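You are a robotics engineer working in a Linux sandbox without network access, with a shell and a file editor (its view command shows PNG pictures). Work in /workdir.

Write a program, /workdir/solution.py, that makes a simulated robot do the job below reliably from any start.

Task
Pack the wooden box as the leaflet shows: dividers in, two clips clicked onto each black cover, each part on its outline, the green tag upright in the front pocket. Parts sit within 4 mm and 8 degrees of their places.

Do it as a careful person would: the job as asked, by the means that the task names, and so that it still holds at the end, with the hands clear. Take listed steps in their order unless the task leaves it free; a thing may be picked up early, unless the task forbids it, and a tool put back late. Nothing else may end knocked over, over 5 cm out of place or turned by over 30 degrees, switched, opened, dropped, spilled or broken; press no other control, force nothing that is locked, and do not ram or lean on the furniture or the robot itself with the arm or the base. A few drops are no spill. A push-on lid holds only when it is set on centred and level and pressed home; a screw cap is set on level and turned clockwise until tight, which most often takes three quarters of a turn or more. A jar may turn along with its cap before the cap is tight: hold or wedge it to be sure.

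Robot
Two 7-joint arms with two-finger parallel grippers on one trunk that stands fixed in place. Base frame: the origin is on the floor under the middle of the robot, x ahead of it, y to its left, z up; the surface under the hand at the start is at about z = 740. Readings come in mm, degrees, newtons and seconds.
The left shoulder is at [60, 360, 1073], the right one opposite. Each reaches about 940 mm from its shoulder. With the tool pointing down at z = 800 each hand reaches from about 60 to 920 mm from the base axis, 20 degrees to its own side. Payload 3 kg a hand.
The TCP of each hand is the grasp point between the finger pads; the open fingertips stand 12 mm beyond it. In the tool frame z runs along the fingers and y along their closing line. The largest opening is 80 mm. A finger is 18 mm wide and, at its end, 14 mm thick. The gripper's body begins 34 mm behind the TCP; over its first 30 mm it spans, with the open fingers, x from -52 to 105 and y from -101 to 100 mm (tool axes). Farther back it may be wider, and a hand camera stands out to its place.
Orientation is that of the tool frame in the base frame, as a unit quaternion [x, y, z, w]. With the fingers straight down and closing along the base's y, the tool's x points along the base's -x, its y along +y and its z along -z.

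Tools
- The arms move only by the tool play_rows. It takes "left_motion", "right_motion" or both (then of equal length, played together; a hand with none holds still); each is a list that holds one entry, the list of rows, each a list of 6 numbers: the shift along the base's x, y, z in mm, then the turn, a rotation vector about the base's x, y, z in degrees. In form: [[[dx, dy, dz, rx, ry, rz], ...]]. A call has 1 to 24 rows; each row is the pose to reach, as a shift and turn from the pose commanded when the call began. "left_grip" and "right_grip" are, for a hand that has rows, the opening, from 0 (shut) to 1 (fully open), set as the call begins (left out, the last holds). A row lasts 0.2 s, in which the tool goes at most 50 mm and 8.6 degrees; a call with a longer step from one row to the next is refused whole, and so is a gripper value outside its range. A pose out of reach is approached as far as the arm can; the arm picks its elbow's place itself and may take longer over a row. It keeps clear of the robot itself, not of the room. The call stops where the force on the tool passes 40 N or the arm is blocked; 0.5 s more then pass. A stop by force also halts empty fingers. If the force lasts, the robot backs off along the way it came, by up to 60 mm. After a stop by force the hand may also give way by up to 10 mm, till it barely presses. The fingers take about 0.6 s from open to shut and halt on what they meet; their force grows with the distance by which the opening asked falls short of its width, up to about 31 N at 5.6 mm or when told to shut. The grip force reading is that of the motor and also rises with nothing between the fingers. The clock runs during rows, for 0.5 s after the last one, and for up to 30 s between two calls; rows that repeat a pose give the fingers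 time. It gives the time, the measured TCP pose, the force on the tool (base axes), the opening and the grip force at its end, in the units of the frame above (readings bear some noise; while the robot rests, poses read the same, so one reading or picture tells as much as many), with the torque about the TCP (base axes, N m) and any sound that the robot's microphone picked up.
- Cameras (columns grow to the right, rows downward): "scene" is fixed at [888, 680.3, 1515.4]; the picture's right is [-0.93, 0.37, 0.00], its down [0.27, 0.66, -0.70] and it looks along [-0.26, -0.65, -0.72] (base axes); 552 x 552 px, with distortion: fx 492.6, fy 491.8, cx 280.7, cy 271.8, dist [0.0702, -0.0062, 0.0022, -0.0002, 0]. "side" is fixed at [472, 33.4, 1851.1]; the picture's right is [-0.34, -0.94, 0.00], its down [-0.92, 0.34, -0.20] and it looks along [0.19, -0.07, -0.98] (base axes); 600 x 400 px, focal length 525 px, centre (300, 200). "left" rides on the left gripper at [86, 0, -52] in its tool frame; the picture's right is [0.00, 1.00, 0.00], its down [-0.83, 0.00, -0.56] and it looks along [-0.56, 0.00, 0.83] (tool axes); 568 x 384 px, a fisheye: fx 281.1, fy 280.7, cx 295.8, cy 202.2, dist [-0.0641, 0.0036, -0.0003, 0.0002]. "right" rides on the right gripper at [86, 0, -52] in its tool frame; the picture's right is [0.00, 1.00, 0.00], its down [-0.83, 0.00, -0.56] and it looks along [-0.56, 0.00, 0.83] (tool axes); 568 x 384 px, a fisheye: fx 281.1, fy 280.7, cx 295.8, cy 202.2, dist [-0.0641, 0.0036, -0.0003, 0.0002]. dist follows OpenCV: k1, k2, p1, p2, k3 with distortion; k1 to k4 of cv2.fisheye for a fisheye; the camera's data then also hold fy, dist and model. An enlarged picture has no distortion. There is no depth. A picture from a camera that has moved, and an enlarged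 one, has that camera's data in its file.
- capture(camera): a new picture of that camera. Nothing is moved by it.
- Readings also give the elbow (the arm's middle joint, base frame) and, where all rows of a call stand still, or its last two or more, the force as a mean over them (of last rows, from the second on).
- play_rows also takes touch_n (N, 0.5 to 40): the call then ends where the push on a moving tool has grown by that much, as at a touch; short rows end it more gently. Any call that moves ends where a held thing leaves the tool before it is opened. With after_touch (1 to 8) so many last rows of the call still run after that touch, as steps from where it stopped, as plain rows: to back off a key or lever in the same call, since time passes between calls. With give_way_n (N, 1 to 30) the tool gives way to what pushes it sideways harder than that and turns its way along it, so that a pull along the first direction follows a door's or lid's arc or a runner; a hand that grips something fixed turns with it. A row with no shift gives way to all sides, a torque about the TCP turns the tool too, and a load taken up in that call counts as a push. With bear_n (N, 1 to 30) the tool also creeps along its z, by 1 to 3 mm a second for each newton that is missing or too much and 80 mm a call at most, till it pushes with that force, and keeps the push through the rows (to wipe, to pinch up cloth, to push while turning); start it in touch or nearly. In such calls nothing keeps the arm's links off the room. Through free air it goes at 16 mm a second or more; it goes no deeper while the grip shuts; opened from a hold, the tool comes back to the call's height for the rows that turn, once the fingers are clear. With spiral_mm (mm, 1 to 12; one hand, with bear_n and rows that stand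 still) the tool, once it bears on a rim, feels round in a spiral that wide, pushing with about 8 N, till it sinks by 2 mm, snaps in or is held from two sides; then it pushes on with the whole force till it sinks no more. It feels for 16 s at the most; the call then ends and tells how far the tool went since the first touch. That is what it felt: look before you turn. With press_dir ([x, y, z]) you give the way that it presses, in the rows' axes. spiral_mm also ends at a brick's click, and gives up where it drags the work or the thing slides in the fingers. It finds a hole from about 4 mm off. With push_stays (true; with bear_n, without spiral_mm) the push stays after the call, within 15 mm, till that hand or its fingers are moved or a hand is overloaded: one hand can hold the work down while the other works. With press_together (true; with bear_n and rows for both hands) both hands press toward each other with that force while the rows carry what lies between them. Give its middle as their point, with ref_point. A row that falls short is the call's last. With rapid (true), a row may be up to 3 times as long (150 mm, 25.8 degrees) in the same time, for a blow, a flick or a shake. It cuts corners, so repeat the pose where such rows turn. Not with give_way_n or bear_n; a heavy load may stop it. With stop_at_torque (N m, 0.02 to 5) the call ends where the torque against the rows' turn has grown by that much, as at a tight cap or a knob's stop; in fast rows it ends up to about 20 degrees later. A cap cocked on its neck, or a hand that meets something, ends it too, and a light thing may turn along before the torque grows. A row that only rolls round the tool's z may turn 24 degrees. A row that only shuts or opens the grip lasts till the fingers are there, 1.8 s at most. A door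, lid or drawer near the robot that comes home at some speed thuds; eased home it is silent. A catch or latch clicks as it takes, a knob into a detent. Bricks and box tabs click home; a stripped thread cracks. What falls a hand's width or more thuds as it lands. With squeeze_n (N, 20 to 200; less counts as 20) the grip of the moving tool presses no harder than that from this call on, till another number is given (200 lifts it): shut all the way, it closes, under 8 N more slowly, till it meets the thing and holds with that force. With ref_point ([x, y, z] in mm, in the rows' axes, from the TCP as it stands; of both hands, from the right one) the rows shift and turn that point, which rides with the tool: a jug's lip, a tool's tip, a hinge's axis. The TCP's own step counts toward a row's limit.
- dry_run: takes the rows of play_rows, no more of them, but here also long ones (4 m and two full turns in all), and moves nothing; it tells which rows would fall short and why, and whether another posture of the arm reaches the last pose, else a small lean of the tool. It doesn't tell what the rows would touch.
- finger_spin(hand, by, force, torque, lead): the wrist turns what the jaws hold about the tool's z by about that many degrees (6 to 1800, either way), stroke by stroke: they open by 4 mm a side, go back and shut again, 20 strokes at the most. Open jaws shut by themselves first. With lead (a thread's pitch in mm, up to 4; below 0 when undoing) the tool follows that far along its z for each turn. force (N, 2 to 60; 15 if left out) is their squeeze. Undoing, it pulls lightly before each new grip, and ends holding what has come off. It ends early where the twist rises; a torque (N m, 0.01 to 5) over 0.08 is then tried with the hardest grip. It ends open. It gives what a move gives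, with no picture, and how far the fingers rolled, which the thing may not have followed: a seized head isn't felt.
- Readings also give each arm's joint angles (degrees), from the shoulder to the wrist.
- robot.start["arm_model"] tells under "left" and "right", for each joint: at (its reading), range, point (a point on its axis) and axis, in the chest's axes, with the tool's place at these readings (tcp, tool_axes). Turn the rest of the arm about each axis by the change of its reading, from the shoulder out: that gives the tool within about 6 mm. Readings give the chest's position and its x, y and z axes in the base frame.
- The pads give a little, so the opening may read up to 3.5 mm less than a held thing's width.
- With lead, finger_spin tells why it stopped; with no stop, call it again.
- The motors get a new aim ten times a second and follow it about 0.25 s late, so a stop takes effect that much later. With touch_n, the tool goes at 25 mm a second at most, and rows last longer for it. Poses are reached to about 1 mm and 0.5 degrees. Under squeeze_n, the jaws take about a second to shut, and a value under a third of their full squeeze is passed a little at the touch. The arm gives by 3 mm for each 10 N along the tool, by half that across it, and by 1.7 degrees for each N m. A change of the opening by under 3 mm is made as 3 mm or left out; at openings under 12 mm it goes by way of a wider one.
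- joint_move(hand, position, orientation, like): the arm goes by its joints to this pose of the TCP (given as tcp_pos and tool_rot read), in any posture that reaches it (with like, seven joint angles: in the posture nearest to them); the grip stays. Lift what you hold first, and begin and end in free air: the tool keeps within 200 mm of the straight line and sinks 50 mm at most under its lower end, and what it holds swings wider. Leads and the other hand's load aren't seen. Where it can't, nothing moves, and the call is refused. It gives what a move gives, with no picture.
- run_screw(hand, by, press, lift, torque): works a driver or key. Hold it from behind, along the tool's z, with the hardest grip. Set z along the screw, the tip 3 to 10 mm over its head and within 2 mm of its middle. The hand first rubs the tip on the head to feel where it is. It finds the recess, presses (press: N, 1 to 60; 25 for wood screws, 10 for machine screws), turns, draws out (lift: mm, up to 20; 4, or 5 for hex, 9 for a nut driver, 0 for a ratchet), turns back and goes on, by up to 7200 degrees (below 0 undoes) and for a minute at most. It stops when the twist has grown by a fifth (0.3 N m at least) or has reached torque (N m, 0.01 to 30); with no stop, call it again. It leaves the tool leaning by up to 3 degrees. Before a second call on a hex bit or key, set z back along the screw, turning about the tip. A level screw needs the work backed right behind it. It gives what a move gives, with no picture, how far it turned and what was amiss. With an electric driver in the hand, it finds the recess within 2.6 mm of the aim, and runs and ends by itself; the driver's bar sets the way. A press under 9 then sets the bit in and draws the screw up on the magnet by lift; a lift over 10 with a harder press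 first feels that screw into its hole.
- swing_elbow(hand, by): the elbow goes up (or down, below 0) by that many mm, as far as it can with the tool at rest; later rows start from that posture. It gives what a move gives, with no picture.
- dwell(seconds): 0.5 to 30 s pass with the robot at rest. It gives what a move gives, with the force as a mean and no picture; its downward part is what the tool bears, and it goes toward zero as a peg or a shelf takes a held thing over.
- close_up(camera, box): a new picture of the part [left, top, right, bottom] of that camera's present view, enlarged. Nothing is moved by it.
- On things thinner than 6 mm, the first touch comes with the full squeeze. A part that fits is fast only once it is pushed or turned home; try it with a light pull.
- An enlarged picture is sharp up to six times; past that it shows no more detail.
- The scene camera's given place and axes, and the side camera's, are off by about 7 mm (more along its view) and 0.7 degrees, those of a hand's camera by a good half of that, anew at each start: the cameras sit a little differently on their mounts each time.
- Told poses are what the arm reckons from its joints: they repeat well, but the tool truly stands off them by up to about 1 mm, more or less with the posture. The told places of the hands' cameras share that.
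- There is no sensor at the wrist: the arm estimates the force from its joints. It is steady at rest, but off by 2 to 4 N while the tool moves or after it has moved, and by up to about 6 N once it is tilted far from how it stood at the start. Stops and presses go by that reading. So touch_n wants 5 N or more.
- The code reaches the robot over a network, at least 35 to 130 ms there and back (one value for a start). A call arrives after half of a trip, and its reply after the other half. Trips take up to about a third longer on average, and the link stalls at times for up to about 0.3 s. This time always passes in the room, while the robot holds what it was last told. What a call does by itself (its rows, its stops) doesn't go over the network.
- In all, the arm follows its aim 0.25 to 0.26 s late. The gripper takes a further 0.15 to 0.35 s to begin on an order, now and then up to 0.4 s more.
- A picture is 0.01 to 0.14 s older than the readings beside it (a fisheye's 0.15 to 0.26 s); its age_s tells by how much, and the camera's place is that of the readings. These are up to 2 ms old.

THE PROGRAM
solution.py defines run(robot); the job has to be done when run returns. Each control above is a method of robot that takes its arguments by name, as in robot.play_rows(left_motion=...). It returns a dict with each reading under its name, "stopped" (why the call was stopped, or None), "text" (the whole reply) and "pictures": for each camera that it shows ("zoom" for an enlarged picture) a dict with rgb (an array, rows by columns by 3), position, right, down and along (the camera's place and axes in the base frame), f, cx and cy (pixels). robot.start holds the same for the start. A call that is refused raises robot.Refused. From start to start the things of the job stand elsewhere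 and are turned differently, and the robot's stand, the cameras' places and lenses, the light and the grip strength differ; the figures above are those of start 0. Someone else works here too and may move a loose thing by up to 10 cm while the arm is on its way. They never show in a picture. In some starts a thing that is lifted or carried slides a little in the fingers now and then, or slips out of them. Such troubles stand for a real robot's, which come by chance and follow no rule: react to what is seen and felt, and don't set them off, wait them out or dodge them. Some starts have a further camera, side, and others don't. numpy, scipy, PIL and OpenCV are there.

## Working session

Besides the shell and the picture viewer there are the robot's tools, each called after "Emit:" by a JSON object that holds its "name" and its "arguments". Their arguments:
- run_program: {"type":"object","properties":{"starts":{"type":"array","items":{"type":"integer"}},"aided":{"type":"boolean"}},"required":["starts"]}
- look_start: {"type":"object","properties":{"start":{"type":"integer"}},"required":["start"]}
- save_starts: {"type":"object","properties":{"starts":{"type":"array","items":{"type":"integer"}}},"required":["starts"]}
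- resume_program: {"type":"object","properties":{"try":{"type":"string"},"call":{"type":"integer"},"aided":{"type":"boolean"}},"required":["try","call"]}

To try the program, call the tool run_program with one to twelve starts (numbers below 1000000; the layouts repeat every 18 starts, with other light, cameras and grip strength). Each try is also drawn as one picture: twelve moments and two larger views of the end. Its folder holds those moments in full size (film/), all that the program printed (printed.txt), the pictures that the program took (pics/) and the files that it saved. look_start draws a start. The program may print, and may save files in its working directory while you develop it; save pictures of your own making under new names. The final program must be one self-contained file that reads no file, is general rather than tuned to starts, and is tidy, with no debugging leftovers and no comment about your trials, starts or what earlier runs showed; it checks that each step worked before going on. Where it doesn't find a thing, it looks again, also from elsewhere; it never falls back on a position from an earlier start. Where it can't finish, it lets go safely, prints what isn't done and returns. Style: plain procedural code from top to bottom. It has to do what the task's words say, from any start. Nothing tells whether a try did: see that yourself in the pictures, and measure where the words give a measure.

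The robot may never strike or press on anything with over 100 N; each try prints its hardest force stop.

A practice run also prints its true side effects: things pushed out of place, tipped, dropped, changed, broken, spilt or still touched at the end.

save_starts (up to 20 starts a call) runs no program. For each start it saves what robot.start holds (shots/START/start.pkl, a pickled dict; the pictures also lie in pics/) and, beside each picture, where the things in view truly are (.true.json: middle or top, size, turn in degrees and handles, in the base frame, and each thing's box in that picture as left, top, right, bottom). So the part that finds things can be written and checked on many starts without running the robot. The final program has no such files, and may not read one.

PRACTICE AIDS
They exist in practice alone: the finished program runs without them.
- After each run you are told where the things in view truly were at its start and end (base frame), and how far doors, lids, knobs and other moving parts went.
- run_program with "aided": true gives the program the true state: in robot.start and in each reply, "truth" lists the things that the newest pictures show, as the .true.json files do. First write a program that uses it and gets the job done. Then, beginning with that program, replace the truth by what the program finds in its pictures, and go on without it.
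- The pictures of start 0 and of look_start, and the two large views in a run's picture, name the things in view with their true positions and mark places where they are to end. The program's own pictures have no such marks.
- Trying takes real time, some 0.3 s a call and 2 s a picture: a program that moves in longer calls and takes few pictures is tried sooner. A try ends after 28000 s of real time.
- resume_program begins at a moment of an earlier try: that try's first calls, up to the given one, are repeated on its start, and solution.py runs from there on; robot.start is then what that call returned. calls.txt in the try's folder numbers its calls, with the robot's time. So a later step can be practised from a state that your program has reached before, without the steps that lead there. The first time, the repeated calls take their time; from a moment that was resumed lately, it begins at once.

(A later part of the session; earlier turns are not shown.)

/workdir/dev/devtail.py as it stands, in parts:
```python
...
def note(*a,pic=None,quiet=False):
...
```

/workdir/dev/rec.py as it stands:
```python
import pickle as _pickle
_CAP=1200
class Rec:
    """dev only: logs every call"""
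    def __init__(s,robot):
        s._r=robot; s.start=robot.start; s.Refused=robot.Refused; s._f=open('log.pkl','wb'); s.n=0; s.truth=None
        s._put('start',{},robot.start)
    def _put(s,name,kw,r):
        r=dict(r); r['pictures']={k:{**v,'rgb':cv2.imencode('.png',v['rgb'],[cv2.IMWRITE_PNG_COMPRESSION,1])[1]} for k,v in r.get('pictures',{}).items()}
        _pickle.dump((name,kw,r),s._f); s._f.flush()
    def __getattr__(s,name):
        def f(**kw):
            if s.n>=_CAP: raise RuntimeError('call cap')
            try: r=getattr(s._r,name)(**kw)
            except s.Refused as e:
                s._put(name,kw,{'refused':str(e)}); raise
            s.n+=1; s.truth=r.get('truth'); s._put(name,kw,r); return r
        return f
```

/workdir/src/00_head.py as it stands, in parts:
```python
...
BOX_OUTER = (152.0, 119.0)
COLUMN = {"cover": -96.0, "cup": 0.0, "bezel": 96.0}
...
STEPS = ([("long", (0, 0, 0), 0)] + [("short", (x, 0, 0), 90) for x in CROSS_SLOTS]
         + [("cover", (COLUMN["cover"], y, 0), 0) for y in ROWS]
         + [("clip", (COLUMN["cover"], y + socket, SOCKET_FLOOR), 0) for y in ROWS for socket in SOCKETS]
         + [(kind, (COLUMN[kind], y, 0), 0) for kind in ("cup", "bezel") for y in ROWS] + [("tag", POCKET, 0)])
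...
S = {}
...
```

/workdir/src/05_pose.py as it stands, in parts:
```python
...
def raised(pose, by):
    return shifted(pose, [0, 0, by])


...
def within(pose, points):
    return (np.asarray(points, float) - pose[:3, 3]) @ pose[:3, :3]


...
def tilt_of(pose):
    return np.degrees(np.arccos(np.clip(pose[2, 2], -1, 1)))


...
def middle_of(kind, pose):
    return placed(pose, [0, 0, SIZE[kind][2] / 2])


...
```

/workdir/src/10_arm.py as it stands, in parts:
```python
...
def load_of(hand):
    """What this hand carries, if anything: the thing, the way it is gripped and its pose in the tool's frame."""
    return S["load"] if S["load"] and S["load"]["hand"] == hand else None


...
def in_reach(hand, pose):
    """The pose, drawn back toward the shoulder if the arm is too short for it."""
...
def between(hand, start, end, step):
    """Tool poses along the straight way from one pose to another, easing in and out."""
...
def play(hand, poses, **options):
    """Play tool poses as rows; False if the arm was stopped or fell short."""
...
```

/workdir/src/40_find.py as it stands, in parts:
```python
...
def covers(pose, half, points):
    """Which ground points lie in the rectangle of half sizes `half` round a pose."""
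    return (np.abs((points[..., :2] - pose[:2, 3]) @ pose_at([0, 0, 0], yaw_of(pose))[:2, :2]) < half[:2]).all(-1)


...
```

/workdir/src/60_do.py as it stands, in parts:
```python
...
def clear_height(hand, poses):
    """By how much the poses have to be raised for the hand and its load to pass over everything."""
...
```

```bash
cd /workdir && sed -n 1,380p src/60_do.py
```

```text
# ------------------------------------------------------------------ getting about

def load_points(hand):
    """Points of the hand and of what it holds, in the tool's frame."""
    points, load = [BODY, finger_points(width(hand))], load_of(hand)
    if load:
        corners = corners_of(load["thing"]["kind"])
        points.append(placed(load["pose"], lattice(corners.min(0), corners.max(0), 8)))
    return np.vstack(points)


def clear_height(hand, poses):
    """By how much the poses have to be raised for the hand and its load to pass over everything."""
    load = load_of(hand)
    points, margin = np.vstack([placed(pose, load_points(hand)) for pose in poses]), 12.0
    if load and load["way"]["rest"] == FLAT:
        margin += abs(load["way"]["tips"][0]) / 3
    return max(0.0, margin - room_gap(points), margin - height_over(points, obstacles(but=load and load["thing"]), margin))


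def travel(hand, pose):
    """Go to a pose, or as near as the arm reaches: up as far as needed, across and down. False if it didn't get there."""
    start, pose = S["aim"][hand], in_reach(hand, pose)
    level = max(start[2, 3], pose[2, 3])
    ends = [raised(end, level - end[2, 3]) for end in (start, pose)]
    lift = clear_height(hand, between(hand, *ends, 12) + ends)
    ends = [in_reach(hand, raised(end, lift)) for end in ends]
    poses = []
    for a, b, step in zip([start] + ends, ends + [pose], (20, 35, 20)):
        if np.abs(change_of(a, b)).max() > 0.01:
            poses += [in_reach(hand, on_the_way) for on_the_way in between(hand, a, b, step)]
    return play(hand, poses + [pose]) or np.abs(change_of(tool_pose(hand), pose)).max() < 12


def rest_pose(hand):
    return tool_at(PARKED[hand], 0, -10)


def straighten(hand):
    """Give an arm its first posture back if its elbow has wandered round."""
    if abs(S["read"][hand + "_joint angles"][2]) < 45 or S["load"]:
        return
    pose = shifted(rest_pose(hand), [90, -SIDE[hand] * 220, 0])
    travel(hand, raised(S["aim"][hand], (pose - S["aim"][hand])[2, 3]))
    note("straighten", hand, S["read"][hand + "_joint angles"])
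    with contextlib.suppress(S["robot"].Refused):
        S["read"] = S["robot"].joint_move(hand=hand, position=pose[:3, 3].tolist(), like=S["posture"][hand],
                                          orientation=Rotation.from_matrix(pose[:3, :3]).as_quat().tolist())
        S["aim"][hand] = tool_pose(hand)
    note("straightened", hand, S["read"][hand + "_joint angles"], S["read"]["stopped"])


def use(hand):
    """Get the other hand out of the way and this one ready."""
    other = OTHER[hand]
    straighten(other)
    if np.abs(change_of(S["aim"][other], rest_pose(other))).max() > 5:
        travel(other, rest_pose(other))
    straighten(hand)


def look_past(hand, at=None, span=None):
    """A picture in which what the hand holds counts as being in the way."""
    view, load = look(hand, at, span), load_of(hand)
    if load:
        corners = placed(load["pose"], corners_of(load["thing"]["kind"]))
        view["blocks"].append((corners.min(0) - 2, corners.max(0) + 2))
    return view


def look_from(hand, pose):
    travel(hand, pose)
    return look_past(hand)


def look_round(hand, p):
    """Pictures of the table round a point."""
    yaw = bearing(hand, p)
    return [look_from(hand, tool_at(placed(pose_at([p[0], p[1], TABLE], yaw), spot), yaw, pitch))
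            for spot, pitch in (((-60, 70, 250), -15), ((-60, -70, 250), -15), ((70, 0, 250), -5))]


# ------------------------------------------------------------------ surveying the table

def sweep(shift):
    """Pictures of the whole table from both hands."""
    views = []
    for hand in SIDE:
        use(hand)
        set_grip(hand, 80)
        spots = [(560, y, 300, -20) for y in (460, 290, 120)] + [(740, y, 260, 0) for y in (120, 290, 460)]
        views += [look_from(hand, tool_at([x + shift, SIDE[hand] * (y - shift), TABLE + z], 0, pitch)) for x, y, z, pitch in spots]
    return views


def box_views(hand, turns):
    """Enlarged pictures of the box from above, with the hand turned by each of `turns`."""
    middle, views = S["box"][:3, 3], []
    for by, height in turns:
        travel(hand, tool_at(middle + [0, 0, height], bearing(hand, middle) + by, -8))
        views.append(view_of(hand, S["robot"].close_up(camera=hand, box=[126, 10, 466, 350])["pictures"]["zoom"]))
    return views


def learn_box(views):
    """Find the box, seat both hand cameras by its outlines and read which way round it stands."""
    S["box"] = rough_box(views, (300, -650), (1000, 650))
    for hand in ("right", "left"):
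        use(hand)
        close = box_views(hand, [(0, 200), (-SIDE[hand] * 90, 170), (-SIDE[hand] * 45, 140), (SIDE[hand] * 45, 170)])
        if not calibrate(close + best_views([view for view in views if view["hand"] == hand], S["box"][:3, 3], 2)):
            S["box"] = None
            return False
        note("calibrated", hand, change_of(S["told mount"][hand], S["mount"][hand]), S["box"][:3, 3], yaw_of(S["box"]))
    S["box"] = max((S["box"], S["box"] @ pose_at([0, 0, 0], 180)), key=lambda box: label_match(box, close))
    return True


def new_thing(kind, pose):
    """A loose thing: `step` is the one it is packed by, `on` the cover it is clicked onto, `sure` whether it was seen from all round."""
    return dict(kind=kind, pose=pose, step=None, on=None, sure=False)


def missing(kind):
    return COUNT[kind] - sum(thing["kind"] == kind for thing in S["things"])


def list_things(views):
    """List anew the loose things that the views show standing on the table or in the box."""
    S["things"] = packed(*COUNT)
    box, middle = (S["box"], np.array(BOX_OUTER) + 3), S["box"][:2, 3]
    for kind, inside in itertools.product(COUNT, (False, True)):
        if not missing(kind) or (inside and kind in PLATES):
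            continue
        taken = [(thing["pose"], SIZE[thing["kind"]][:2] / 2 + (14 if thing["kind"] in PLATES and thing["step"] is None else 3)) for thing in S["things"]]
        if inside:
            found = [pose for pose in find(kind, views, middle - 190, middle + 190, TABLE + FLOOR, taken) if covers(*box, pose[:3, 3])]
        else:
            found = find(kind, views, WORK_LOW, WORK_HIGH, TABLE + (RACK_FOOT if kind in PLATES else 0), taken + [box])
        for pose in found:
            if missing(kind) and not any(covers(other, half + SIZE[kind].min() / 2, pose[:3, 3]) for other, half in taken):
                S["things"].append(new_thing(kind, pose))
                taken.append((pose, SIZE[kind][:2] / 2 + 3))
    note("things", [(t["kind"], *np.rint([*t["pose"][:2, 3], yaw_of(t["pose"])]).astype(int).tolist()) for t in S["things"] if t["step"] is None])


def move_box(box):
    for thing in packed(*COUNT):
        thing["pose"] = box @ np.linalg.inv(S["box"]) @ thing["pose"]
    S["box"] = box


def fit_box(views, start, mm):
    """Correct the box's pose, which is within about `mm` of `start`; False if the views don't show it there."""
    box, quality, shown = align("box", start, views, [mm, mm, 0, 0, 0, mm / 4])
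    note("box", change_of(S["box"], box)[[0, 1, 5]], quality, shown, pic=(views[-1], "box", box))
    if quality > 0.5 and shown > 0.1:
        move_box(box)
    return quality > 0.5 and shown > 0.1


def follow_box(views):
    """Find the box again where it may have been moved to."""
    if fit_box(views, S["box"], 3.0):
        return True
    rough = rough_box(views, S["box"][:2, 3] - 330, S["box"][:2, 3] + 330)
    move_box(min(twins("box", rough), key=lambda box: abs(wrap(yaw_of(box) - yaw_of(S["box"])))))
    return fit_box(views, S["box"], 7.0) and fit_box(views, S["box"], 2.0)


def close_views(kind, p):
    """Enlarged pictures of a place from all round."""
    hand, views = nearer_hand(p), []
    use(hand)
    set_grip(hand, 80)
    for turn in (-115, -40, 40, 115):
        yaw = easy_yaw(hand, p) + turn
        spot = placed(pose_at([*p[:2], TABLE], yaw), [35, 0, 120 + SIZE[kind].max() / 3])
        travel(hand, tool_at(spot, yaw))
        views.append(look(hand, p, 1.3 * SIZE[kind].max() + 50))
    return views


def search(thing, views, low, high, best):
    """Look closely at the likeliest places at which the views show a thing; True if it is found at one with a score over `best`."""
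    kind, places, found = thing["kind"], [], None
    for _, rough in find_anyhow(thing, views, np.array(low), np.array(high)):
        p = middle_of(kind, rough)
        if best < 0.7 and len(places) < 3 and all(np.linalg.norm(p[:2] - other) > 25 for other in places):
            places.append(p[:2])
            close = close_views(kind, p)
            for score, pose in find_anyhow(thing, close, p[:2] - 20, p[:2] + 20):
                if score > best:
                    best, found = score, pose
                    note("FOUND", kind, score, middle_of(kind, found), tilt_of(found), pic=(marked(kind, close[1]), kind, found))
    if found is not None:
        place(thing, found)
        thing["sure"] = True
    return found is not None


def survey():
    """Look over the table, from other places too if need be, till the box and all things are found."""
    for shift in (0, 45, -35):
        views = sweep(shift)
        S["grey"] = {hand: table_grey([view for view in views if view["hand"] == hand]) for hand in SIDE}
        if not (learn_box(views) if S["box"] is None else follow_box(best_views(views, S["box"][:3, 3] + [0, 0, RIM], 3))):
            continue
        S["room"] = map_room(views)
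        list_things(views)
        if not packed(*COUNT):
            S["rack"] = max(S["rack"], [thing["pose"] for thing in S["things"] if thing["kind"] in DIVIDERS], key=len)
            S["stand"] = S["stand"] or [thing["pose"] for thing in S["things"] if thing["kind"] == "tag"]
        for kind in COUNT:
            for _ in range(missing(kind)):
                thing = new_thing(kind, S["box"])
                if search(thing, views, WORK_LOW, WORK_HIGH, 0.42):
                    S["things"].append(thing)
        if not any(map(missing, COUNT)):
            return
    if S["box"] is None:
        raise Stuck("the box was not found")


def look_again(hand, thing):
    """Look for a thing that isn't where it should be: near there first, then everywhere."""
    thing["step"], p = None, middle_of(thing["kind"], thing["pose"])
    use(hand)
    set_grip(hand, 80)
    views = look_round(hand, p)
    fit_box(views, S["box"], 3.0)
    if not search(thing, views, p[:2] - 190, p[:2] + 190, 0.55):
        survey()


# ------------------------------------------------------------------ measuring from close by

def spread_for(kind, mm):
    return [mm, mm, 0, 0, 0, 0 if kind == "clip" else 50 * mm / SIZE[kind].max()]


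def measure(hand, kind, pose, mm=3.0):
    """The pose of a thing that stands about at `pose`, from where the hand is; None if it isn't there."""
    view = look_past(hand, placed(pose, [0, 0, SIZE[kind][2] / 2]), 1.5 * SIZE[kind].max() + 25)
    found, quality, shown = align(kind, pose, [view], spread_for(kind, mm))
    good = quality > 0.75 or (quality > (0.45 if kind in PLATES else 0.33) and right_colour(kind, found, [view]))
    good = good and shown > 0.3 and whole_length(kind, found, [view])
    note("measure", kind, change_of(pose, found)[[0, 1, 5]], quality, shown, good, pic=(view, kind, found))
    return found if good else None


def track_box(hand):
    """Correct the box's pose by a picture from where the hand is; False if the hand had to go and look for it."""
    if fit_box([look_past(hand)], S["box"], 2.0):
        return True
    if not follow_box(look_round(hand, S["box"][:3, 3])) and not follow_box(look_round(hand, S["box"][:3, 3] + [50, 0, 0])):
        raise Stuck("the box was not found again")
    return False


def in_hand(hand, roll):
    """Look whether the held thing has tipped or slid in the fingers. A divider shows only its edge there."""
    load = S["load"]
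    kind = load["thing"]["kind"]
    if kind in DIVIDERS or load["way"]["rest"] != UPRIGHT:
        return
    view = look(hand, placed(tool_pose(hand) @ load["pose"], [0, 0, SIZE[kind][2] / 2]), 1.5 * SIZE[kind].max() + 25)
    expected, tip = view["tool"] @ load["pose"], 0.7 + abs(roll) / 2
    spreads = ([0.8, 0.7, 0.5, 0.5, 0, 0], [0.8, 0.7, 4, 0.5, 0, 0]) if kind == "clip" else ([0.1, 0.7, 0.1, tip, 0.1, 0.7], [1.5, 0.7, 5, tip, 4, 0.7])
    still, slid = (align(kind, expected, [view], spread, view["tool"]) for spread in spreads)
    moved = np.linalg.norm(placed(slid[0], corners_of(kind)) - placed(still[0], corners_of(kind)), axis=1).max()
    pose, quality, _ = slid if slid[1] > max(0.5, still[1] + 0.1) and moved > 3.2 else still
    note("in hand", kind, change_of(load["pose"], np.linalg.inv(view["tool"]) @ pose), still[1], slid[1], moved, pic=(view, kind, pose))
    if quality > 0.4:
        load["pose"] = np.linalg.inv(view["tool"]) @ pose


def place(thing, pose):
    """Note a thing's new pose, and that of the clips on it."""
    for clip in S["things"]:
        if clip["on"] is thing:
            clip["pose"] = pose @ np.linalg.inv(thing["pose"]) @ clip["pose"]
    thing["pose"] = pose


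# ------------------------------------------------------------------ taking and putting

def view_point(hand, kind, pose, on):
    """The tool pose from which a thing is measured for the grip `on`: for a plate, one that faces it."""
    if kind not in PLATES or abs(on[1, 1]) < 0.5 or tilt_of(pose) > 45:
        return raised(pose @ on, 60)
    above = placed(pose, [0, 0, SIZE[kind][2] + 30 + 0.38 * SIZE[kind][0]])
    middle = easy_yaw(hand, above)
    return tool_at(above, middle + wrap(yaw_of(pose) + 90 - middle, 180))


def load_up(thing, key):
    """Count a thing as carried in the hold `key`."""
    way = GRIPS[thing["kind"]][key[1]]
    S["load"] = dict(thing=thing, key=key, hand=key[0], way=way, pose=np.linalg.inv(tool_on(way, key[2])))
    thing.update(step=None, on=None)


def unload():
    """Count the carried thing as lying where the hand has it."""
    load, S["load"] = S["load"], None
    place(load["thing"], tool_pose(load["hand"]) @ load["pose"])


def locate(job, on):
    """Go over a thing and, if it stands level, measure it from there; its pose, or None if it isn't there."""
    hand, thing = job["hand"], job["thing"]
    kind, pose, sure = thing["kind"], job["start"], thing["sure"]
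    thing["sure"] = False
    for _ in range(3):
        if not travel(hand, view_point(hand, kind, pose, on)):
            return None
        found = measure(hand, kind, pose, 8.0 if kind in PLATES else 3.0) if tilt_of(pose) < 4 else None
        if found is None:
            return pose if sure else None
        moved, pose = np.linalg.norm((found - pose)[:3, 3]), found
        if moved < 2.5:
            break
    for slots in (S["rack"], S["stand"]) if kind in PLATES and not sure else ():
        slots[:] = [pose if np.linalg.norm((slot - pose)[:3, 3] * [1, 1, 10]) < 15 else slot for slot in slots]
    return pose


def take(job):
    """Look at the thing, grip it and lift it; False if it wasn't there or the grip failed."""
    hand, way, thing = job["hand"], job["way"], job["thing"]
    kind, on = thing["kind"], tool_on(way, job["pitch"], job["roll"])
    use(hand)
    set_grip(hand, 80)
    pose = locate(job, on)
    if pose is None:
        return False
    place(thing, pose)
    set_grip(hand, way["before"])
    up = max((-(pose @ tool_on(way, 0, roll))[:3, 2] for roll in (0, job["roll"])), key=lambda up: up[2])
    height = ((placed(pose, corners_of(kind)) - placed(pose, way["tips"])) @ up).max() + 8
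    fingers, blocks = placed(pose @ on, finger_points(way["before"])), obstacles(but=thing)
    over = shifted(pose @ on, max(height, 6 - height_over(fingers, blocks, 6)) * up)
    deeper = np.clip(height_over(fingers, blocks, 0) + 0.5, 2, 6) if way["rest"] == FLAT else 0
    if kind in PLATES or up[2] < 0.99:
        travel(hand, raised(over, 20))
    short = np.inf
    if move(hand, over, step=10, rest=1):
        if way["rest"] != UPRIGHT:
            settle(hand, over)
        short = lower(hand, shifted(pose @ on, -deeper * up)) - deeper
    if short < 2.5:
        set_grip(hand, way["hold"])
        if abs(width(hand) - way["hold"]) < 1:
            S["empty"].append(middle_of(kind, pose))
    note("take", kind, hand, short, width(hand), push(hand))
    if short >= 2.5 or not holding(hand, way):
        set_grip(hand, way["before"])
        move(hand, in_reach(hand, shifted(S["aim"][hand], 60 * up)), step=10)
        return False
    load_up(thing, job["key"])
    if deeper:
        S["load"]["pose"] = np.linalg.inv(tool_pose(hand)) @ pose
    move(hand, raised(S["aim"][hand], 25 if kind in PLATES else 12), step=5)
    return True


def drag(thing, hand, tool, way, motions):
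    """Press on a thing with shut fingers and slide it along."""
    kind, pose = thing["kind"], thing["pose"]
    note("== drag", kind, hand, angles(hand, tool), tool[:3, 3], change_of(tool, motions[-1] @ tool)[[0, 1, 5]])
    S["tried"].append((way, middle_of(kind, pose)))
    use(hand)
    set_grip(hand, 0)
    if not travel(hand, raised(tool, 25)):
        return
    settle(hand, raised(tool, 15))
    depth = placed(tool, finger_points(0))[:, 2].min() - TABLE
    felt = lower(hand, raised(tool, -depth), 1.5) - depth
```

```bash
cd /workdir && sed -n 381,700p src/60_do.py; cat src/70_run.py
```

```text
    note("felt", felt, depth, push(hand))
    pressed, blocks = S["aim"][hand], obstacles(but=thing)
    stages = [pressed] + list(itertools.takewhile(lambda stage: gap_to(placed(stage, np.vstack([BODY, finger_points(0)])), blocks) > -1,
                                                  (motion @ pressed for motion in motions)))
    if 1 - depth < felt < 4.5:
        play(hand, [row for a, b in zip(stages, stages[1:]) for row in between(hand, a, b, 5)], bear_n=6)
        place(thing, shifted(pose, (tool_pose(hand) - pressed)[:3, 3] / 2))
    move(hand, in_reach(hand, raised(tool_pose(hand), 50)), step=8)


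def lean_in(hand, tool):
    """Bring a hand upright to its own side of a meeting and lean it from there into the pose."""
    travel(hand, tool_at([tool[0, 3], SIDE[hand] * 230, MEETING[2]], angles(hand, tool)[0]))
    move(hand, tool, step=20, rest=1)
    settle(hand, tool)


def swung(hand):
    """The pose in the giving tool of a divider, which may have swung in its fingers, as the other hand's camera sees it."""
    load = S["load"]
    kind, giver, views = load["thing"]["kind"], tool_pose(load["hand"]), [marked(load["thing"]["kind"], look(hand))]
    poses = [pose_at([0, 0, 8]) @ nudge([0, 0, 0, 0, swing, 0]) @ pose_at([0, 0, -8]) @ load["pose"] for swing in np.arange(-30, 30.1, 0.5)]
    scores = [agreement(kind, giver @ pose, views) for pose in poses]
    note("swing", np.argmax(scores) / 2 - 30, max(scores), scores[60], pic=(views[0], kind, giver @ poses[np.argmax(scores)]))
    return poses[np.argmax(scores)] if max(scores) > 0.3 else load["pose"]


def hand_over(job):
    """Pass the held thing to the other hand; False if that didn't get hold of it."""
    giver, (key, giving, taking) = job["hand"], job["meeting"]
    hand, way = key[0], GRIPS[job["thing"]["kind"]][key[1]]
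    lean_in(giver, giving)
    set_grip(hand, way["before"])
    lean_in(hand, taking @ pose_at([0, 0, -45]))
    if job["thing"]["kind"] in DIVIDERS:
        S["load"]["pose"] = swung(hand)
        move(giver, tool_for(giving @ np.linalg.inv(tool_on(job["way"], 0))), step=5, rest=1)
    lower(hand, taking)
    set_grip(hand, way["hold"])
    note("handover", change_of(tool_pose(hand), taking), width(hand), S["read"][hand + "_contact_force"])
    taken = holding(hand, way)
    if taken:
        load_up(job["thing"], key)
    free, opening = (giver, job["way"]["after"]) if taken else (hand, way["before"])
    set_grip(free, opening)
    move(free, S["aim"][free] @ pose_at([0, 0, -60]), step=6)
    use(OTHER[free])
    return taken


def let_go(hand):
    """Open the grip and draw the hand straight up."""
    opening = S["load"]["way"]["after"]
    unload()
    set_grip(hand, opening)
    move(hand, raised(S["aim"][hand], 22), step=5)
    move(hand, in_reach(hand, raised(S["aim"][hand], 45)), step=15, rest=1)


def tool_for(pose):
    """The tool pose that brings the carried thing to `pose`."""
    return pose @ np.linalg.inv(S["load"]["pose"])


def next_offset(step):
    """A small shift for this attempt at a step: none at first, then to each side in turn."""
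    S["attempts"][step] += 1
    return pose_at([*RETRIES[(S["attempts"][step] - 1) % len(RETRIES)], 0])


def press_clip(hand, seated):
    """Push the held clip down into its socket, keeping it on the socket's axis, till it clicks."""
    S["heard"], idle = "", push(hand)
    for _ in range(26):
        miss, force = (seated - tool_pose(hand))[:3, 3], push(hand) - idle
        note(" press", miss, force, S["heard"])
        if "snap" in S["heard"] or force > 30 or (force > 9 and miss[2] < -3.2) or miss[2] > 5:
            break
        move(hand, shifted(S["aim"][hand], [*(0.6 * miss[:2]), -0.9]))
    note("pressed", miss, force, S["heard"])
    for _ in range(8):
        if push(hand) - idle > 3:
            move(hand, shifted(S["aim"][hand], [*(0.6 * (seated - tool_pose(hand))[:2, 3]), 1.2]))
    return "snap" in S["heard"]


def cover_under(step):
    return min(packed("cover"), key=lambda cover: np.linalg.norm((cover["pose"] - S["box"] @ seat_of(step))[:3, 3]))


def goal_of(step):
    """Where a step's thing has to go now: for a clip, the socket of the cover as that lies."""
    goal = S["box"] @ seat_of(step)
    if STEPS[step][0] != "clip":
        return goal
    sockets = [cover_under(step)["pose"] @ pose_at([0, y, SOCKET_FLOOR]) for y in SOCKETS]
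    return min(sockets, key=lambda socket: np.linalg.norm((socket - goal)[:3, 3]))


def find_socket(hand, step):
    """The middle of a socket's floor, measured past the clip in the hand; None if it isn't seen."""
    cover = cover_under(step)
    found = measure(hand, "cover", cover["pose"], 2.0)
    if found is None:
        return None
    place(cover, found)
    socket = raised(goal_of(step), -SOCKET_FLOOR)
    view = look_past(hand, placed(socket, [0, 0, SOCKET_TOP]), 45)
    found, quality, shown = align("socket", socket, [view], [0.8, 0.8, 0, 0, 0, 0])
    note("socket", change_of(socket, found)[:2], quality, shown, pic=(view, "socket", found))
    return placed(found if quality > 0.4 else socket, [0, 0, SOCKET_FLOOR])


def put_clip(job):
    """Click the held clip into its socket; False if it is still in the hand."""
    hand, step, yaw = job["hand"], job["step"], yaw_of(job["end"])
    for attempt in range(3):
        over = tool_for(pose_at(goal_of(step)[:3, 3] + [0, 0, RIM + 15], yaw))
        travel(hand, shifted(over, placed(pose_at([0, 0, 0], yaw), [45, 0, 10 * attempt])))
        in_hand(hand, 0)
        socket = find_socket(hand, step) if track_box(hand) else None
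        if socket is None:
            continue
        seated = tool_for(pose_at(socket, yaw) @ next_offset(step))
        if move(hand, raised(seated, RIM), rest=1) and lower(hand, raised(seated, 6.5), 3.0) < 2:
            settle(hand, raised(seated, 6.0))
            if press_clip(hand, seated):
                let_go(hand)
                job["thing"].update(on=cover_under(step), pose=goal_of(step))
                S["clicked"].add(step)
                return True
        move(hand, raised(seated, RIM), step=6)
    return False


def set_down(hand, end):
    """Lower the held thing till it stands at `end`, feeling for the slot with the tag; gives how far above that it stopped."""
    kind, short = S["load"]["thing"]["kind"], 0
    past = -0.3 if kind in PLATES else 0.3
    for aside in (0, 1.5, -1.5, 3, -3) if kind == "tag" and tilt_of(end) < 4 else (0,):
        tool = tool_for(end @ pose_at([0, aside, 0]))
        if aside:
            move(hand, raised(S["aim"][hand], 6), step=6)
            move(hand, raised(tool, short + 5), step=3, rest=1)
        short = lower(hand, raised(tool, 3)) + 3
        if short < 4.5:
            short = lower(hand, raised(tool, -past), 1.0) - past
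        note("put", kind, hand, short, push(hand), aside)
        if short < 4.5:
            break
    return short


def put_in_box(job):
    """Set the held thing on its place in the box; False if it is still in the hand."""
    hand, kind = job["hand"], job["thing"]["kind"]
    seat, near = np.linalg.inv(S["box"]) @ job["end"], np.linalg.norm((job["end"] - job["start"])[:3, 3]) < 12
    above = RIM + 15 - seat[2, 3]
    for attempt in range(3):
        height = 12
        if attempt or not near:
            travel(hand, raised(tool_for(S["box"] @ seat), above))
            in_hand(hand, job["roll"])
            height = above - 9
            if not track_box(hand):
                continue
        end = S["box"] @ seat @ next_offset(job["step"])
        move(hand, raised(tool_for(end), height), step=10, rest=1)
        settle(hand, raised(tool_for(end), height))
        if set_down(hand, end) < (14 if kind in DIVIDERS else 2.8):
            let_go(hand)
            place(job["thing"], end)
            return True
        move(hand, in_reach(hand, raised(tool_for(end), above + 30)), step=6)
        if kind in DIVIDERS:
            break
    return False


def put_aside(end, roll):
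    """Set the held thing down at a resting place."""
    hand, thing = S["load"]["hand"], S["load"]["thing"]
    travel(hand, raised(tool_for(end), 60 if thing["kind"] in PLATES else 35))
    in_hand(hand, roll)
    move(hand, raised(tool_for(end), 28), step=5, rest=1)
    settle(hand, raised(tool_for(end), 28))
    short = set_down(hand, end)
    let_go(hand)
    place(thing, end)
    return short < 4.5


def press_home(job):
    """Press on a divider with shut fingers; True if its top is felt where that of a seated one is."""
    hand, tips = job["hand"], job["way"]["tips"]
    top = raised(job["thing"]["pose"] @ tool_on(job["way"], job["pitch"]), SIZE["long"][2] - tips[2])
    set_grip(hand, 0)
    travel(hand, raised(top, 30))
    felt = lower(hand, raised(top, -5), 1.5) - 5
    note("felt", felt, push(hand))
    move(hand, raised(top, 40), step=8)
    return abs(felt) < 2.5


def in_place(kind, pose, step):
    """Whether a thing at this pose sits well at a step's place; a clip must also have clicked there."""
    off = np.linalg.inv(goal_of(step)) @ pose
    note("CHECK", kind, off[:3, 3], wrap(yaw_of(off), 180))
    near = np.linalg.norm(off[:2, 3]) < dict(clip=6, tag=4, cover=2.4).get(kind, 3) and abs(off[2, 3]) < 3 and tilt_of(off) < 8
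    return near and (step in S["clicked"] if kind == "clip" else abs(wrap(yaw_of(off), 180)) < 4)


def check(hand, thing):
    """Look whether a packed thing sits at its place in the box; if not, it counts as loose again."""
    kind, yaw = thing["kind"], angles(hand, S["aim"][hand])[0]
    use(hand)
    set_grip(hand, 80)
    for turn, ahead, height in ((0, 35, 150), (0, 0, 130), (40, 20, 170)):
        yaw -= turn * np.sign(yaw - easy_yaw(hand, thing["pose"][:3, 3]))
        over = placed(pose_at(goal_of(thing["step"])[:3, 3] * [1, 1, 0], yaw), [ahead, 0, TABLE + height])
        travel(hand, tool_at(over, yaw))
        found = measure(hand, kind, thing["pose"]) if track_box(hand) else None
        if found is not None:
            place(thing, found)
            if not in_place(kind, found, thing["step"]):
                thing.update(step=None, sure=True)
            return
    look_again(hand, thing)


def put_anywhere(roll):
    """Set the held thing down at the nearest resting place, or else where it was taken."""
    thing = S["load"]["thing"]
    rest = first_resting_place(thing, [S["load"]["key"]], None, obstacles(but=thing))
    return put_aside(rest[1] if rest else thing["pose"], roll)


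def carry(job):
    """Bring the thing just taken to the end of its way and check it there; False if it has to be looked for."""
    hand, thing, step = job["hand"], job["thing"], job["step"]
    kind, upright = thing["kind"], job["way"]["rest"] == UPRIGHT
    if "meeting" in job:
        return put_aside(job["end"], 0) if hand_over(job) else put_anywhere(0) and upright
    if "direct" not in job:
        return put_aside(job["end"], job["roll"]) and upright
    if not (put_clip(job) if kind == "clip" else put_in_box(job)):
        return put_anywhere(job["roll"])
    thing["step"] = step
    if kind in DIVIDERS:
        return press_home(job)
    check(hand, thing)
    if kind == "clip" and thing["step"] is not None and len(packed("clip")) % 2 == 0:
        check(hand, thing["on"])
    return True


def attempt(job):
    """Take a thing and carry it, and look for it if that goes wrong."""
    hand, thing = job["hand"], job["thing"]
    note("== job", thing["kind"], hand, job["key"][1], job["pitch"], job["roll"], job["start"][:2, 3], job["end"][:2, 3], "direct" in job, "meeting" in job, job["cost"])
    S["tried"].append((job["key"][:2], middle_of(thing["kind"], thing["pose"])))
    try:
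        if take(job) and carry(job):
            return
    except Lost:
        hand = S["load"]["hand"]
        unload()
        note("LOST", thing["kind"], thing["pose"][:3, 3])
        move(hand, in_reach(hand, raised(S["aim"][hand], 50)), step=10)
        if thing["kind"] in DIVIDERS and "direct" in job and np.linalg.norm((thing["pose"] - job["end"])[:2, 3]) < 5:
            place(thing, job["end"])
            if press_home(job):
                thing["step"] = job["step"]
                return
    look_again(hand, thing)


def pack(step):
    """Try once to bring a thing one stage nearer to its place for this step, first one that is in the way there; False if there is no way."""
    kind, goal = STEPS[step][0], goal_of(step)
    loose = [thing for thing in S["things"] if thing["kind"] == kind and thing["step"] is None]
    there = [thing for thing in loose if np.linalg.norm((thing["pose"] - goal)[:3, 3]) < 45]
    boxed = [thing for thing in loose if covers(S["box"], np.array(BOX_OUTER), middle_of(kind, thing["pose"]))]
    for thing in there:
        if thing["sure"] and kind not in DIVIDERS and in_place(kind, thing["pose"], step):
            thing.update(step=step, sure=False, on=cover_under(step) if kind == "clip" else None)
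            return True
    for things in (there, boxed, loose):
        job = plan(things, goal) if things else None
        if job:
            attempt(dict(job, step=step))
            return True
        for thing in things:
            way = plan_drag(thing)
            if way:
                drag(thing, *way)
                look_again(way[0], thing)
                return True
    return False


# ------------------------------------------------------------------ the job

def begin(robot):
    start = robot.start
    S.clear()
    S.update(robot=robot, read=start, heard="", box=None, things=[], rack=[], stand=[], load=None,
             tried=[], empty=[], attempts=[0] * len(STEPS), clicked=set(), room=np.zeros(grid(MAP_LOW, MAP_HIGH, MAP_PITCH).shape[:2]))
    S["aim"] = {hand: tool_pose(hand) for hand in SIDE}
    S["shoulder"] = {hand: np.array(start["arm_model"][hand]["point"][0]) + start["chest position"] for hand in SIDE}
    S["posture"] = {hand: start[hand + "_joint angles"] for hand in SIDE}
    S["lens"] = {hand: start["pictures"][hand] for hand in SIDE}
    S["told mount"] = {hand: np.linalg.inv(tool_pose(hand)) @ told_camera(S["lens"][hand]) for hand in SIDE}
    S["mount"] = dict(S["told mount"])


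def work():
    """Do the steps in their order, and at the end look once more at the parts on their outlines."""
    survey()
    blocked = []
    for _ in range(50):
        step = steps_left()[0]
        if not pack(step):
            if blocked.count(step) == 2:
                raise Stuck("no way was found to bring a " + STEPS[step][0])
            blocked.append(step)
            survey()
        for thing in [] if steps_left() else packed(*COLUMN):
            check(nearer_hand(S["box"][:3, 3]), thing)
        if not steps_left():
            return
    raise Stuck("too many attempts have failed")


def clear_away():
    """Set down what is still held and take both hands away from the box."""
    if S["load"]:
        try:
            put_anywhere(0)
        except Lost:
            unload()
    for hand in SIDE:
        use(hand)


def run(robot):
    begin(robot)
    for stage in (work, clear_away):
        try:
            stage()
        except (Stuck, robot.Refused) as reason:
            print("Stopped:", reason)
    print("Not packed: " + ", ".join(STEPS[step][0] for step in steps_left()) if steps_left() else "The box is packed.")
```

```bash
cd /workdir && cat dev/x3.py dev/x5.py dev/x4.py dev/build.py dev/nj.sh dev/an.sh; cat dev/chk.py
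```

```text
_travel=travel; _drop={}
_P=dict(clip=0.55,cup=0.6,long=0.4,short=0.35,tag=0.8,cover=0.25,bezel=0.25)
def travel(hand,pose):
    load=load_of(hand)
    if load and not load['thing'].get('tried') and not _RESUME:
        if 'rng' not in _drop: _drop['rng']=np.random.default_rng(int(S['box'][0,3]*1000))
        rng=_drop['rng']; load['thing']['tried']=True
        if rng.random()<_P[load['thing']['kind']]:
            start=S['aim'][hand]; level=max(start[2,3],pose[2,3]); ends=[raised(e,level-e[2,3]) for e in(start,pose)]
            lift=clear_height(hand,between(hand,*ends,12)+ends); ends=[in_reach(hand,raised(e,lift)) for e in ends]
            rows=between(hand,start,ends[0],20)+between(hand,*ends,35); n=len(rows); rows+=[rows[-1]]*4
            k=int(rng.integers(0,n))
            if k: play(hand,rows[:k])
            note('INJECT',load['thing']['kind'],k,n)
            play(hand,rows[k:k+4],**{hand+'_grip':max(0,load['way']['span']+(9 if load['way']['hold']==0 else -9))/80})
    return _travel(hand,pose)
_search=search
def search(thing,views,low,high,best):
    r=_search(thing,views,low,high,best); k=thing['kind']
    T=[t for t in S['robot'].truth or [] if k in t['name']]
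    if T:
        p=middle_of(k,thing['pose']); t=min(T,key=lambda t:np.linalg.norm(p-t['centre']))
        note('  truth',r,k,np.array(t['centre']),'err',p-t['centre'],'tilt',t['tilt'],tilt_of(thing['pose']),'box',within(S['box'],p))
    return r
_run2=_run
def _run(robot):
    _drop.clear(); _run2(robot)

_travel=travel; _drop={}
_P=dict(long=1,short=1); _CAP=600
def travel(hand,pose):
    load=load_of(hand)
    if load and not load['thing'].get('tried') and not _RESUME:
        if 'rng' not in _drop: _drop['rng']=np.random.default_rng(int(S['box'][0,3]*1000)+5)
        rng=_drop['rng']; load['thing']['tried']=True
        if load['thing']['kind']=='long' or (not _drop.get('short') and (len(packed('short')) or rng.random()<0.5)):
            _drop[load['thing']['kind']]=1
            start=S['aim'][hand]; level=max(start[2,3],pose[2,3]); ends=[raised(e,level-e[2,3]) for e in(start,pose)]
            lift=clear_height(hand,between(hand,*ends,12)+ends); ends=[in_reach(hand,raised(e,lift)) for e in ends]
            rows=between(hand,start,ends[0],20)+between(hand,*ends,35); n=len(rows); rows+=[rows[-1]]*4
            k=int(rng.integers(0,n))
            if k: play(hand,rows[:k])
            note('INJECT',load['thing']['kind'],k,n)
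            play(hand,rows[k:k+4],**{hand+'_grip':max(0,load['way']['span']+(9 if load['way']['hold']==0 else -9))/80})
    return _travel(hand,pose)
_search=search
def search(thing,views,low,high,best):
    r=_search(thing,views,low,high,best); k=thing['kind']
    T=[t for t in S['robot'].truth or [] if k in t['name']]
    if T:
        p=middle_of(k,thing['pose']); t=min(T,key=lambda t:np.linalg.norm(p-t['centre']))
        note('  truth',r,k,np.array(t['centre']),'err',p-t['centre'],'tilt',t['tilt'],tilt_of(thing['pose']),'box',within(S['box'],p))
    return r
_run2=_run
def _run(robot):
    _drop.clear(); _run2(robot)
_pack2=pack
def pack(step):
    if step>2: raise RuntimeError('dividers done')
    return _pack2(step)

_work=work
def work():
    for t in S['things']:
        if t['step'] is None and t['kind']=='tag': look_again('right',t)
    _work()
_in_hand=in_hand
def in_hand(hand,roll):
    _in_hand(hand,roll); load=S['load']; k=load['thing']['kind']
    for t in S['robot'].truth or []:
        if k in t['name']:
            p=tool_pose(hand)@load['pose']; e=(middle_of(k,p)-t['centre'])
            if np.linalg.norm(e)<20: note('  truth',k,e@tool_pose(hand)[:3,:3],'tilt',tilt_of(p),t['tilt'],wrap(yaw_of(p)-t['yaw'],180))
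import glob,sys,re,ast
src=''.join(open(f).read() for f in sorted(glob.glob('/workdir/src/*.py')))
if len(sys.argv)>1 and sys.argv[1]=='final':
    tree=ast.parse(src); lines=src.split('\n'); drop=set()
    for n in ast.walk(tree):
        if isinstance(n,ast.If) and not n.orelse and all(isinstance(b,ast.Expr) and isinstance(b.value,ast.Call) and getattr(b.value.func,'id','')=='note' for b in n.body): drop|=set(range(n.lineno-1,n.end_lineno))
        if isinstance(n,ast.Expr) and isinstance(n.value,ast.Call) and getattr(n.value.func,'id','')=='note': drop|=set(range(n.lineno-1,n.end_lineno))
    src='\n'.join(l for i,l in enumerate(lines) if i not in drop)
else:
    src+=open('/workdir/dev/rec.py').read()+open('/workdir/dev/devtail.py').read()
    if sys.argv[1:2]==['exp']: src+=open(sys.argv[2]).read(); del sys.argv[1:3]
    if len(sys.argv)>2:
        d='/workdir/runs/'+sys.argv[1]; src=src.replace('_RESUME=None','_RESUME=%r'%((d+'/state%04d.pkl'%int(sys.argv[2]),d+'/lens.pkl'),))
ast.parse(src); open('/workdir/solution.py','w').write(src); print(len(src.split('\n')),'lines')
#!/bin/bash
# only the recovery story of a run: nj.sh run from to
/workdir/dev/nt.sh $1 ${2:-0} ${3:-99999} ${4:-135} | grep -v "anyhow\|way up\|calibrated\| things \|FOUND\|straighten\|LOST" | awk '
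/ put / {if ($5<2.8&&$5>-1.5&&$7==0) next}
/ take / {if ($5<2.5 && $6>1) next}
/ felt / {if ($3<1.5&&$3>-1.5&&NF==4) next}
/ pressed / {if ($0~/snap/) next}
/ in hand / {s=$0; gsub(/[][]/,"",s); split(s,a," "); if (a[5]^2+a[7]^2<6 && a[11]>0.35) next}
/ CHECK / {s=$0; gsub(/[][]/,"",s); split(s,a," "); if (a[4]^2+a[5]^2<6 && a[6]^2<4) next}
/ handover / {if ($9>2) next}
/ == job / {s=$0; gsub(/[][]/,"",s); split(s,a," "); printf "%s %s %s g%s p%s r%s (%d,%d)->(%d,%d) %s c%d\n",a[1],a[4],toupper(substr(a[5],1,1)),a[6],a[7],a[8],a[9],a[10],a[11],a[12],(a[13]=="True"?"box":a[14]=="True"?"over":"aside"),a[15]; next}
{print}'
#!/bin/bash
# anomalies of a batch
for d in /workdir/runs/$1*; do echo "== $(basename $d) $(grep -c '== job' $d/notes.txt) jobs; $(tail -1 $d/printed.txt | cut -c1-100)"
awk '
/LOST|False$|FALLEN|RIGHT/ {print substr($0,1,110); next}
/ things / {n++; if(n>1) print $1,"things",gsub(/\(/,"("); next}
/ put / {if ($5>2.8||$5<-1.5) print; next}
/ take / {if ($5>=2.5) print; next}
/ felt / {if ($3>1.5||$3<-1.5) print; next}
/ pressed / {if ($0!~/snap/) print; next}
/ in hand / {s=$0; gsub(/[][]/,"",s); split(s,a," "); if (a[5]^2+a[7]^2>4 || a[11]<0.4) print; next}
/ CHECK / {s=$0; gsub(/[][]/,"",s); split(s,a," "); if (a[4]^2+a[5]^2>5) print; next}
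/ box / {s=$0; gsub(/[][]/,"",s); split(s,a," "); if (a[3]^2+a[4]^2>4||a[6]<0.55) print; next}
/ stop / {if ($0!~/changed by as much|left the tool/) print substr($0,1,200)}
' $d/notes.txt | head -${2:-14}; done
# lines: start box(x y yaw) | cover cup bezel cover cup bezel tag (x y z yaw each) | clips (x y z)
import sys,numpy as np
for l in sys.stdin:
    if not l.strip(): continue
    a,b,c=l.split('|'); s,bx,by,yaw=map(float,a.split()); P=np.array(b.split(),float).reshape(7,4); C=np.array(c.split(),float).reshape(4,3)
    best=None
    for y in yaw+np.linspace(-.5,.5,5):
        r=np.radians(y); R=np.array([[np.cos(r),-np.sin(r)],[np.sin(r),np.cos(r)]]); Q=(P[:,:2]-[bx,by])@R-[0,4.5]
        G=np.array([(x,np.sign(q[1])*55) for x,q in zip((-96,0,96)*2,Q)]+[(85,-122.5)]); e=np.linalg.norm(Q-G,axis=1)
        if y==yaw: mid=e
        best=e if best is None else np.maximum(best,e)
    turn=np.abs((P[:,3]-yaw+90)%180-90); z=np.abs(P[:,2]-[757,765,758,757,765,758,792]).max()
    soc=[p[:2]+k*24*np.array([-np.sin(np.radians(p[3])),np.cos(np.radians(p[3]))]) for p in P[[0,3]] for k in(-1,1)]
    ce=np.linalg.norm(C[:,None,:2]-np.array(soc),axis=2).min(0).max()
    print(int(s),'parts off %.1f (worst with rounding %.1f) tag %.1f turn %d z %d clips %.1f z %d'%(mid[:6].max(),best[:6].max(),mid[6],turn.max(),z,ce,np.abs(C[:,2]-771).max()),mid.round(1))
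```

```bash
cd /workdir && cat dev/devtail.py; cat dev/x6.py; ls runs | tail -30; df -h /workdir | tail -1
```

```text
# ---- dev only
_out=[None]; _RESUME=None
def note(*a,pic=None,quiet=False):
    def f(v):
        if isinstance(v,np.ndarray): return '['+' '.join('%.1f'%x for x in v.ravel())+']'
        if isinstance(v,(float,np.floating)): return '%.2f'%v
        return str(v)
    n=getattr(S.get('robot'),'n',0)
    line='#%d '%n+' '.join(f(v) for v in a)
    if _out[0] is None: _out[0]=open('notes.txt','w')
    _out[0].write(line+'\n'); _out[0].flush()
    if pic:
        view,kind,pose=pic; im=view['rgb'].copy(); e=edges_of(kind,pose,eye(view)); P=placed(pose,e[:,:3]); P=P[sees(view,P)]
        for u in project(view,P): cv2.circle(im,tuple(np.rint(u*16).astype(int).tolist()),14,(255,0,0),-1,cv2.LINE_AA,4)
        cv2.putText(im,line[:70],(2,26),0,0.45,(255,255,0)); cv2.imwrite('o%04d_%s.jpg'%(n,a[0].replace(' ','')),im[...,::-1])
def _snap():
    d={k:v for k,v in S.items() if k not in('robot','lens')}
    d['read']={k:v for k,v in S['read'].items() if k!='pictures'}; d['room']=d['room'].astype(np.float16)
    _pickle.dump(d,open('state%04d.pkl'%S['robot'].n,'wb'))
_pack=pack
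def pack(step):
    _snap(); return _pack(step)
_align=align
def align(kind,pose,views,spread,frame=None,mount_spread=np.zeros(6),search=True):
    r=_align(kind,pose,views,spread,frame,mount_spread,search)
    if len(views)==1 and views[0].get('n')==S['robot'].n and S.get('grey'):
        _pickle.dump(dict(n=S['robot'].n,kind=kind,pose=pose,spread=spread,frame=frame,out=r,blocks=views[0]['blocks'],tool=views[0]['tool'],hand=views[0]['hand'],
            S={k:S[k] for k in('box','mount','things','grey','load')}),_fits[0]); _fits[0].flush()
    return r
_view_of=view_of
def view_of(hand,picture): return dict(_view_of(hand,picture),n=S['robot'].n)
_run=run; _fits=[None]; _begin=begin; _survey=survey
def begin(robot):
    if not _RESUME: return _begin(robot)
    S.clear(); S.update(_pickle.load(open(_RESUME[0],'rb'))); S['room']=S['room'].astype(float); S['robot']=robot
    S['lens']=_pickle.load(open(_RESUME[1],'rb')); S['skip']=True; S.setdefault('tried',[]); S.setdefault('empty',[])
    S.setdefault('posture',{h:_pickle.load(open(_RESUME[1].replace('lens','log'),'rb'))[2][h+'_joint angles'] for h in SIDE})
def survey(*a):
    if not S.pop('skip',None): return _survey(*a)
def run(robot):
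    _out[0]=None; _fits[0]=open('fits.pkl','wb')
    robot=Rec(robot)
    try: _run(robot)
    except RuntimeError as e: print(e)
    finally:
        _snap(); _pickle.dump(S['lens'],open('lens.pkl','wb'))

def _run(robot):
    begin(robot)
    hand='left'; set_grip(hand,0)
    move(hand,tool_at([700,180,900],90)); move(hand,tool_at([700,180,775],90),step=10); lower(hand,tool_at([700,180,745],90))
    p=S['aim'][hand]
    play(hand,between(hand,p,shifted(p,[0,40,0]),5),bear_n=6,touch_n=20)
    print(S['read']['text'][:900])
    move(hand,raised(tool_pose(hand),100),step=10)
024_start5
024_start6
024_start7
024_start8
024_start9
025_start0
026_start12
026_start13
026_start14
026_start15
026_start16
026_start17
026_start18
026_start19
026_start20
026_start21
026_start22
026_start23
027_start156
027_start157
027_start158
027_start159
027_start160
027_start161
027_start162
027_start163
027_start164
027_start165
027_start166
027_start167
/dev/vda        252G   14G   68G  17% /
```

```bash
cd /workdir && cat > dev/x7.py <<'EOF'

_travel=travel; _drop={}; _CAP=900
def steps_left():
    return [s for s in range(len(STEPS)) if STEPS[s][0] not in('clip','tag') and all(t['step']!=s for t in S['things'])]
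def travel(hand,pose):
    load=load_of(hand)
    if load and load['thing']['kind'] in COLUMN and not load['thing'].get('tried') and not _RESUME and covers(S['box'],np.array(BOX_OUTER),pose[:3,3]):
        if 'rng' not in _drop: _drop['rng']=np.random.default_rng(int(S['box'][0,3]*1000)+7)
        rng=_drop['rng']; load['thing']['tried']=True
        if rng.random()<dict(cover=1,bezel=0.9,cup=0.4)[load['thing']['kind']]:
            start=S['aim'][hand]; level=max(start[2,3],pose[2,3]); ends=[raised(e,level-e[2,3]) for e in(start,pose)]
            lift=clear_height(hand,between(hand,*ends,12)+ends); ends=[in_reach(hand,raised(e,lift)) for e in ends]
            rows=between(hand,start,ends[0],20)+between(hand,*ends,35); n=len(rows); rows+=[rows[-1]]*4
            first=min([k for k in range(n) if covers(S['box'],np.array(BOX_OUTER)+15,rows[k][:3,3])]+[n-1])
            k=int(rng.integers(max(0,first-3),max(first-1,n-3)))
            if k: play(hand,rows[:k])
            note('INJECT',load['thing']['kind'],k,n)
            play(hand,rows[k:k+4],**{hand+'_grip':max(0,load['way']['span']+(9 if load['way']['hold']==0 else -9))/80})
    return _travel(hand,pose)
_search=search
def search(thing,views,low,high,best):
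    r=_search(thing,views,low,high,best); k=thing['kind']
    T=[t for t in S['robot'].truth or [] if k in t['name']]
    if T:
        p=middle_of(k,thing['pose']); t=min(T,key=lambda t:np.linalg.norm(p-t['centre']))
        note('  truth',r,k,np.array(t['centre']),'err',p-t['centre'],'tilt',t['tilt'],tilt_of(thing['pose']),'box',within(S['box'],p))
    return r
_run2=_run
def _run(robot):
    _drop.clear(); _run2(robot)
EOF
python dev/build.py exp dev/x7.py
```

```text
2189 lines
```

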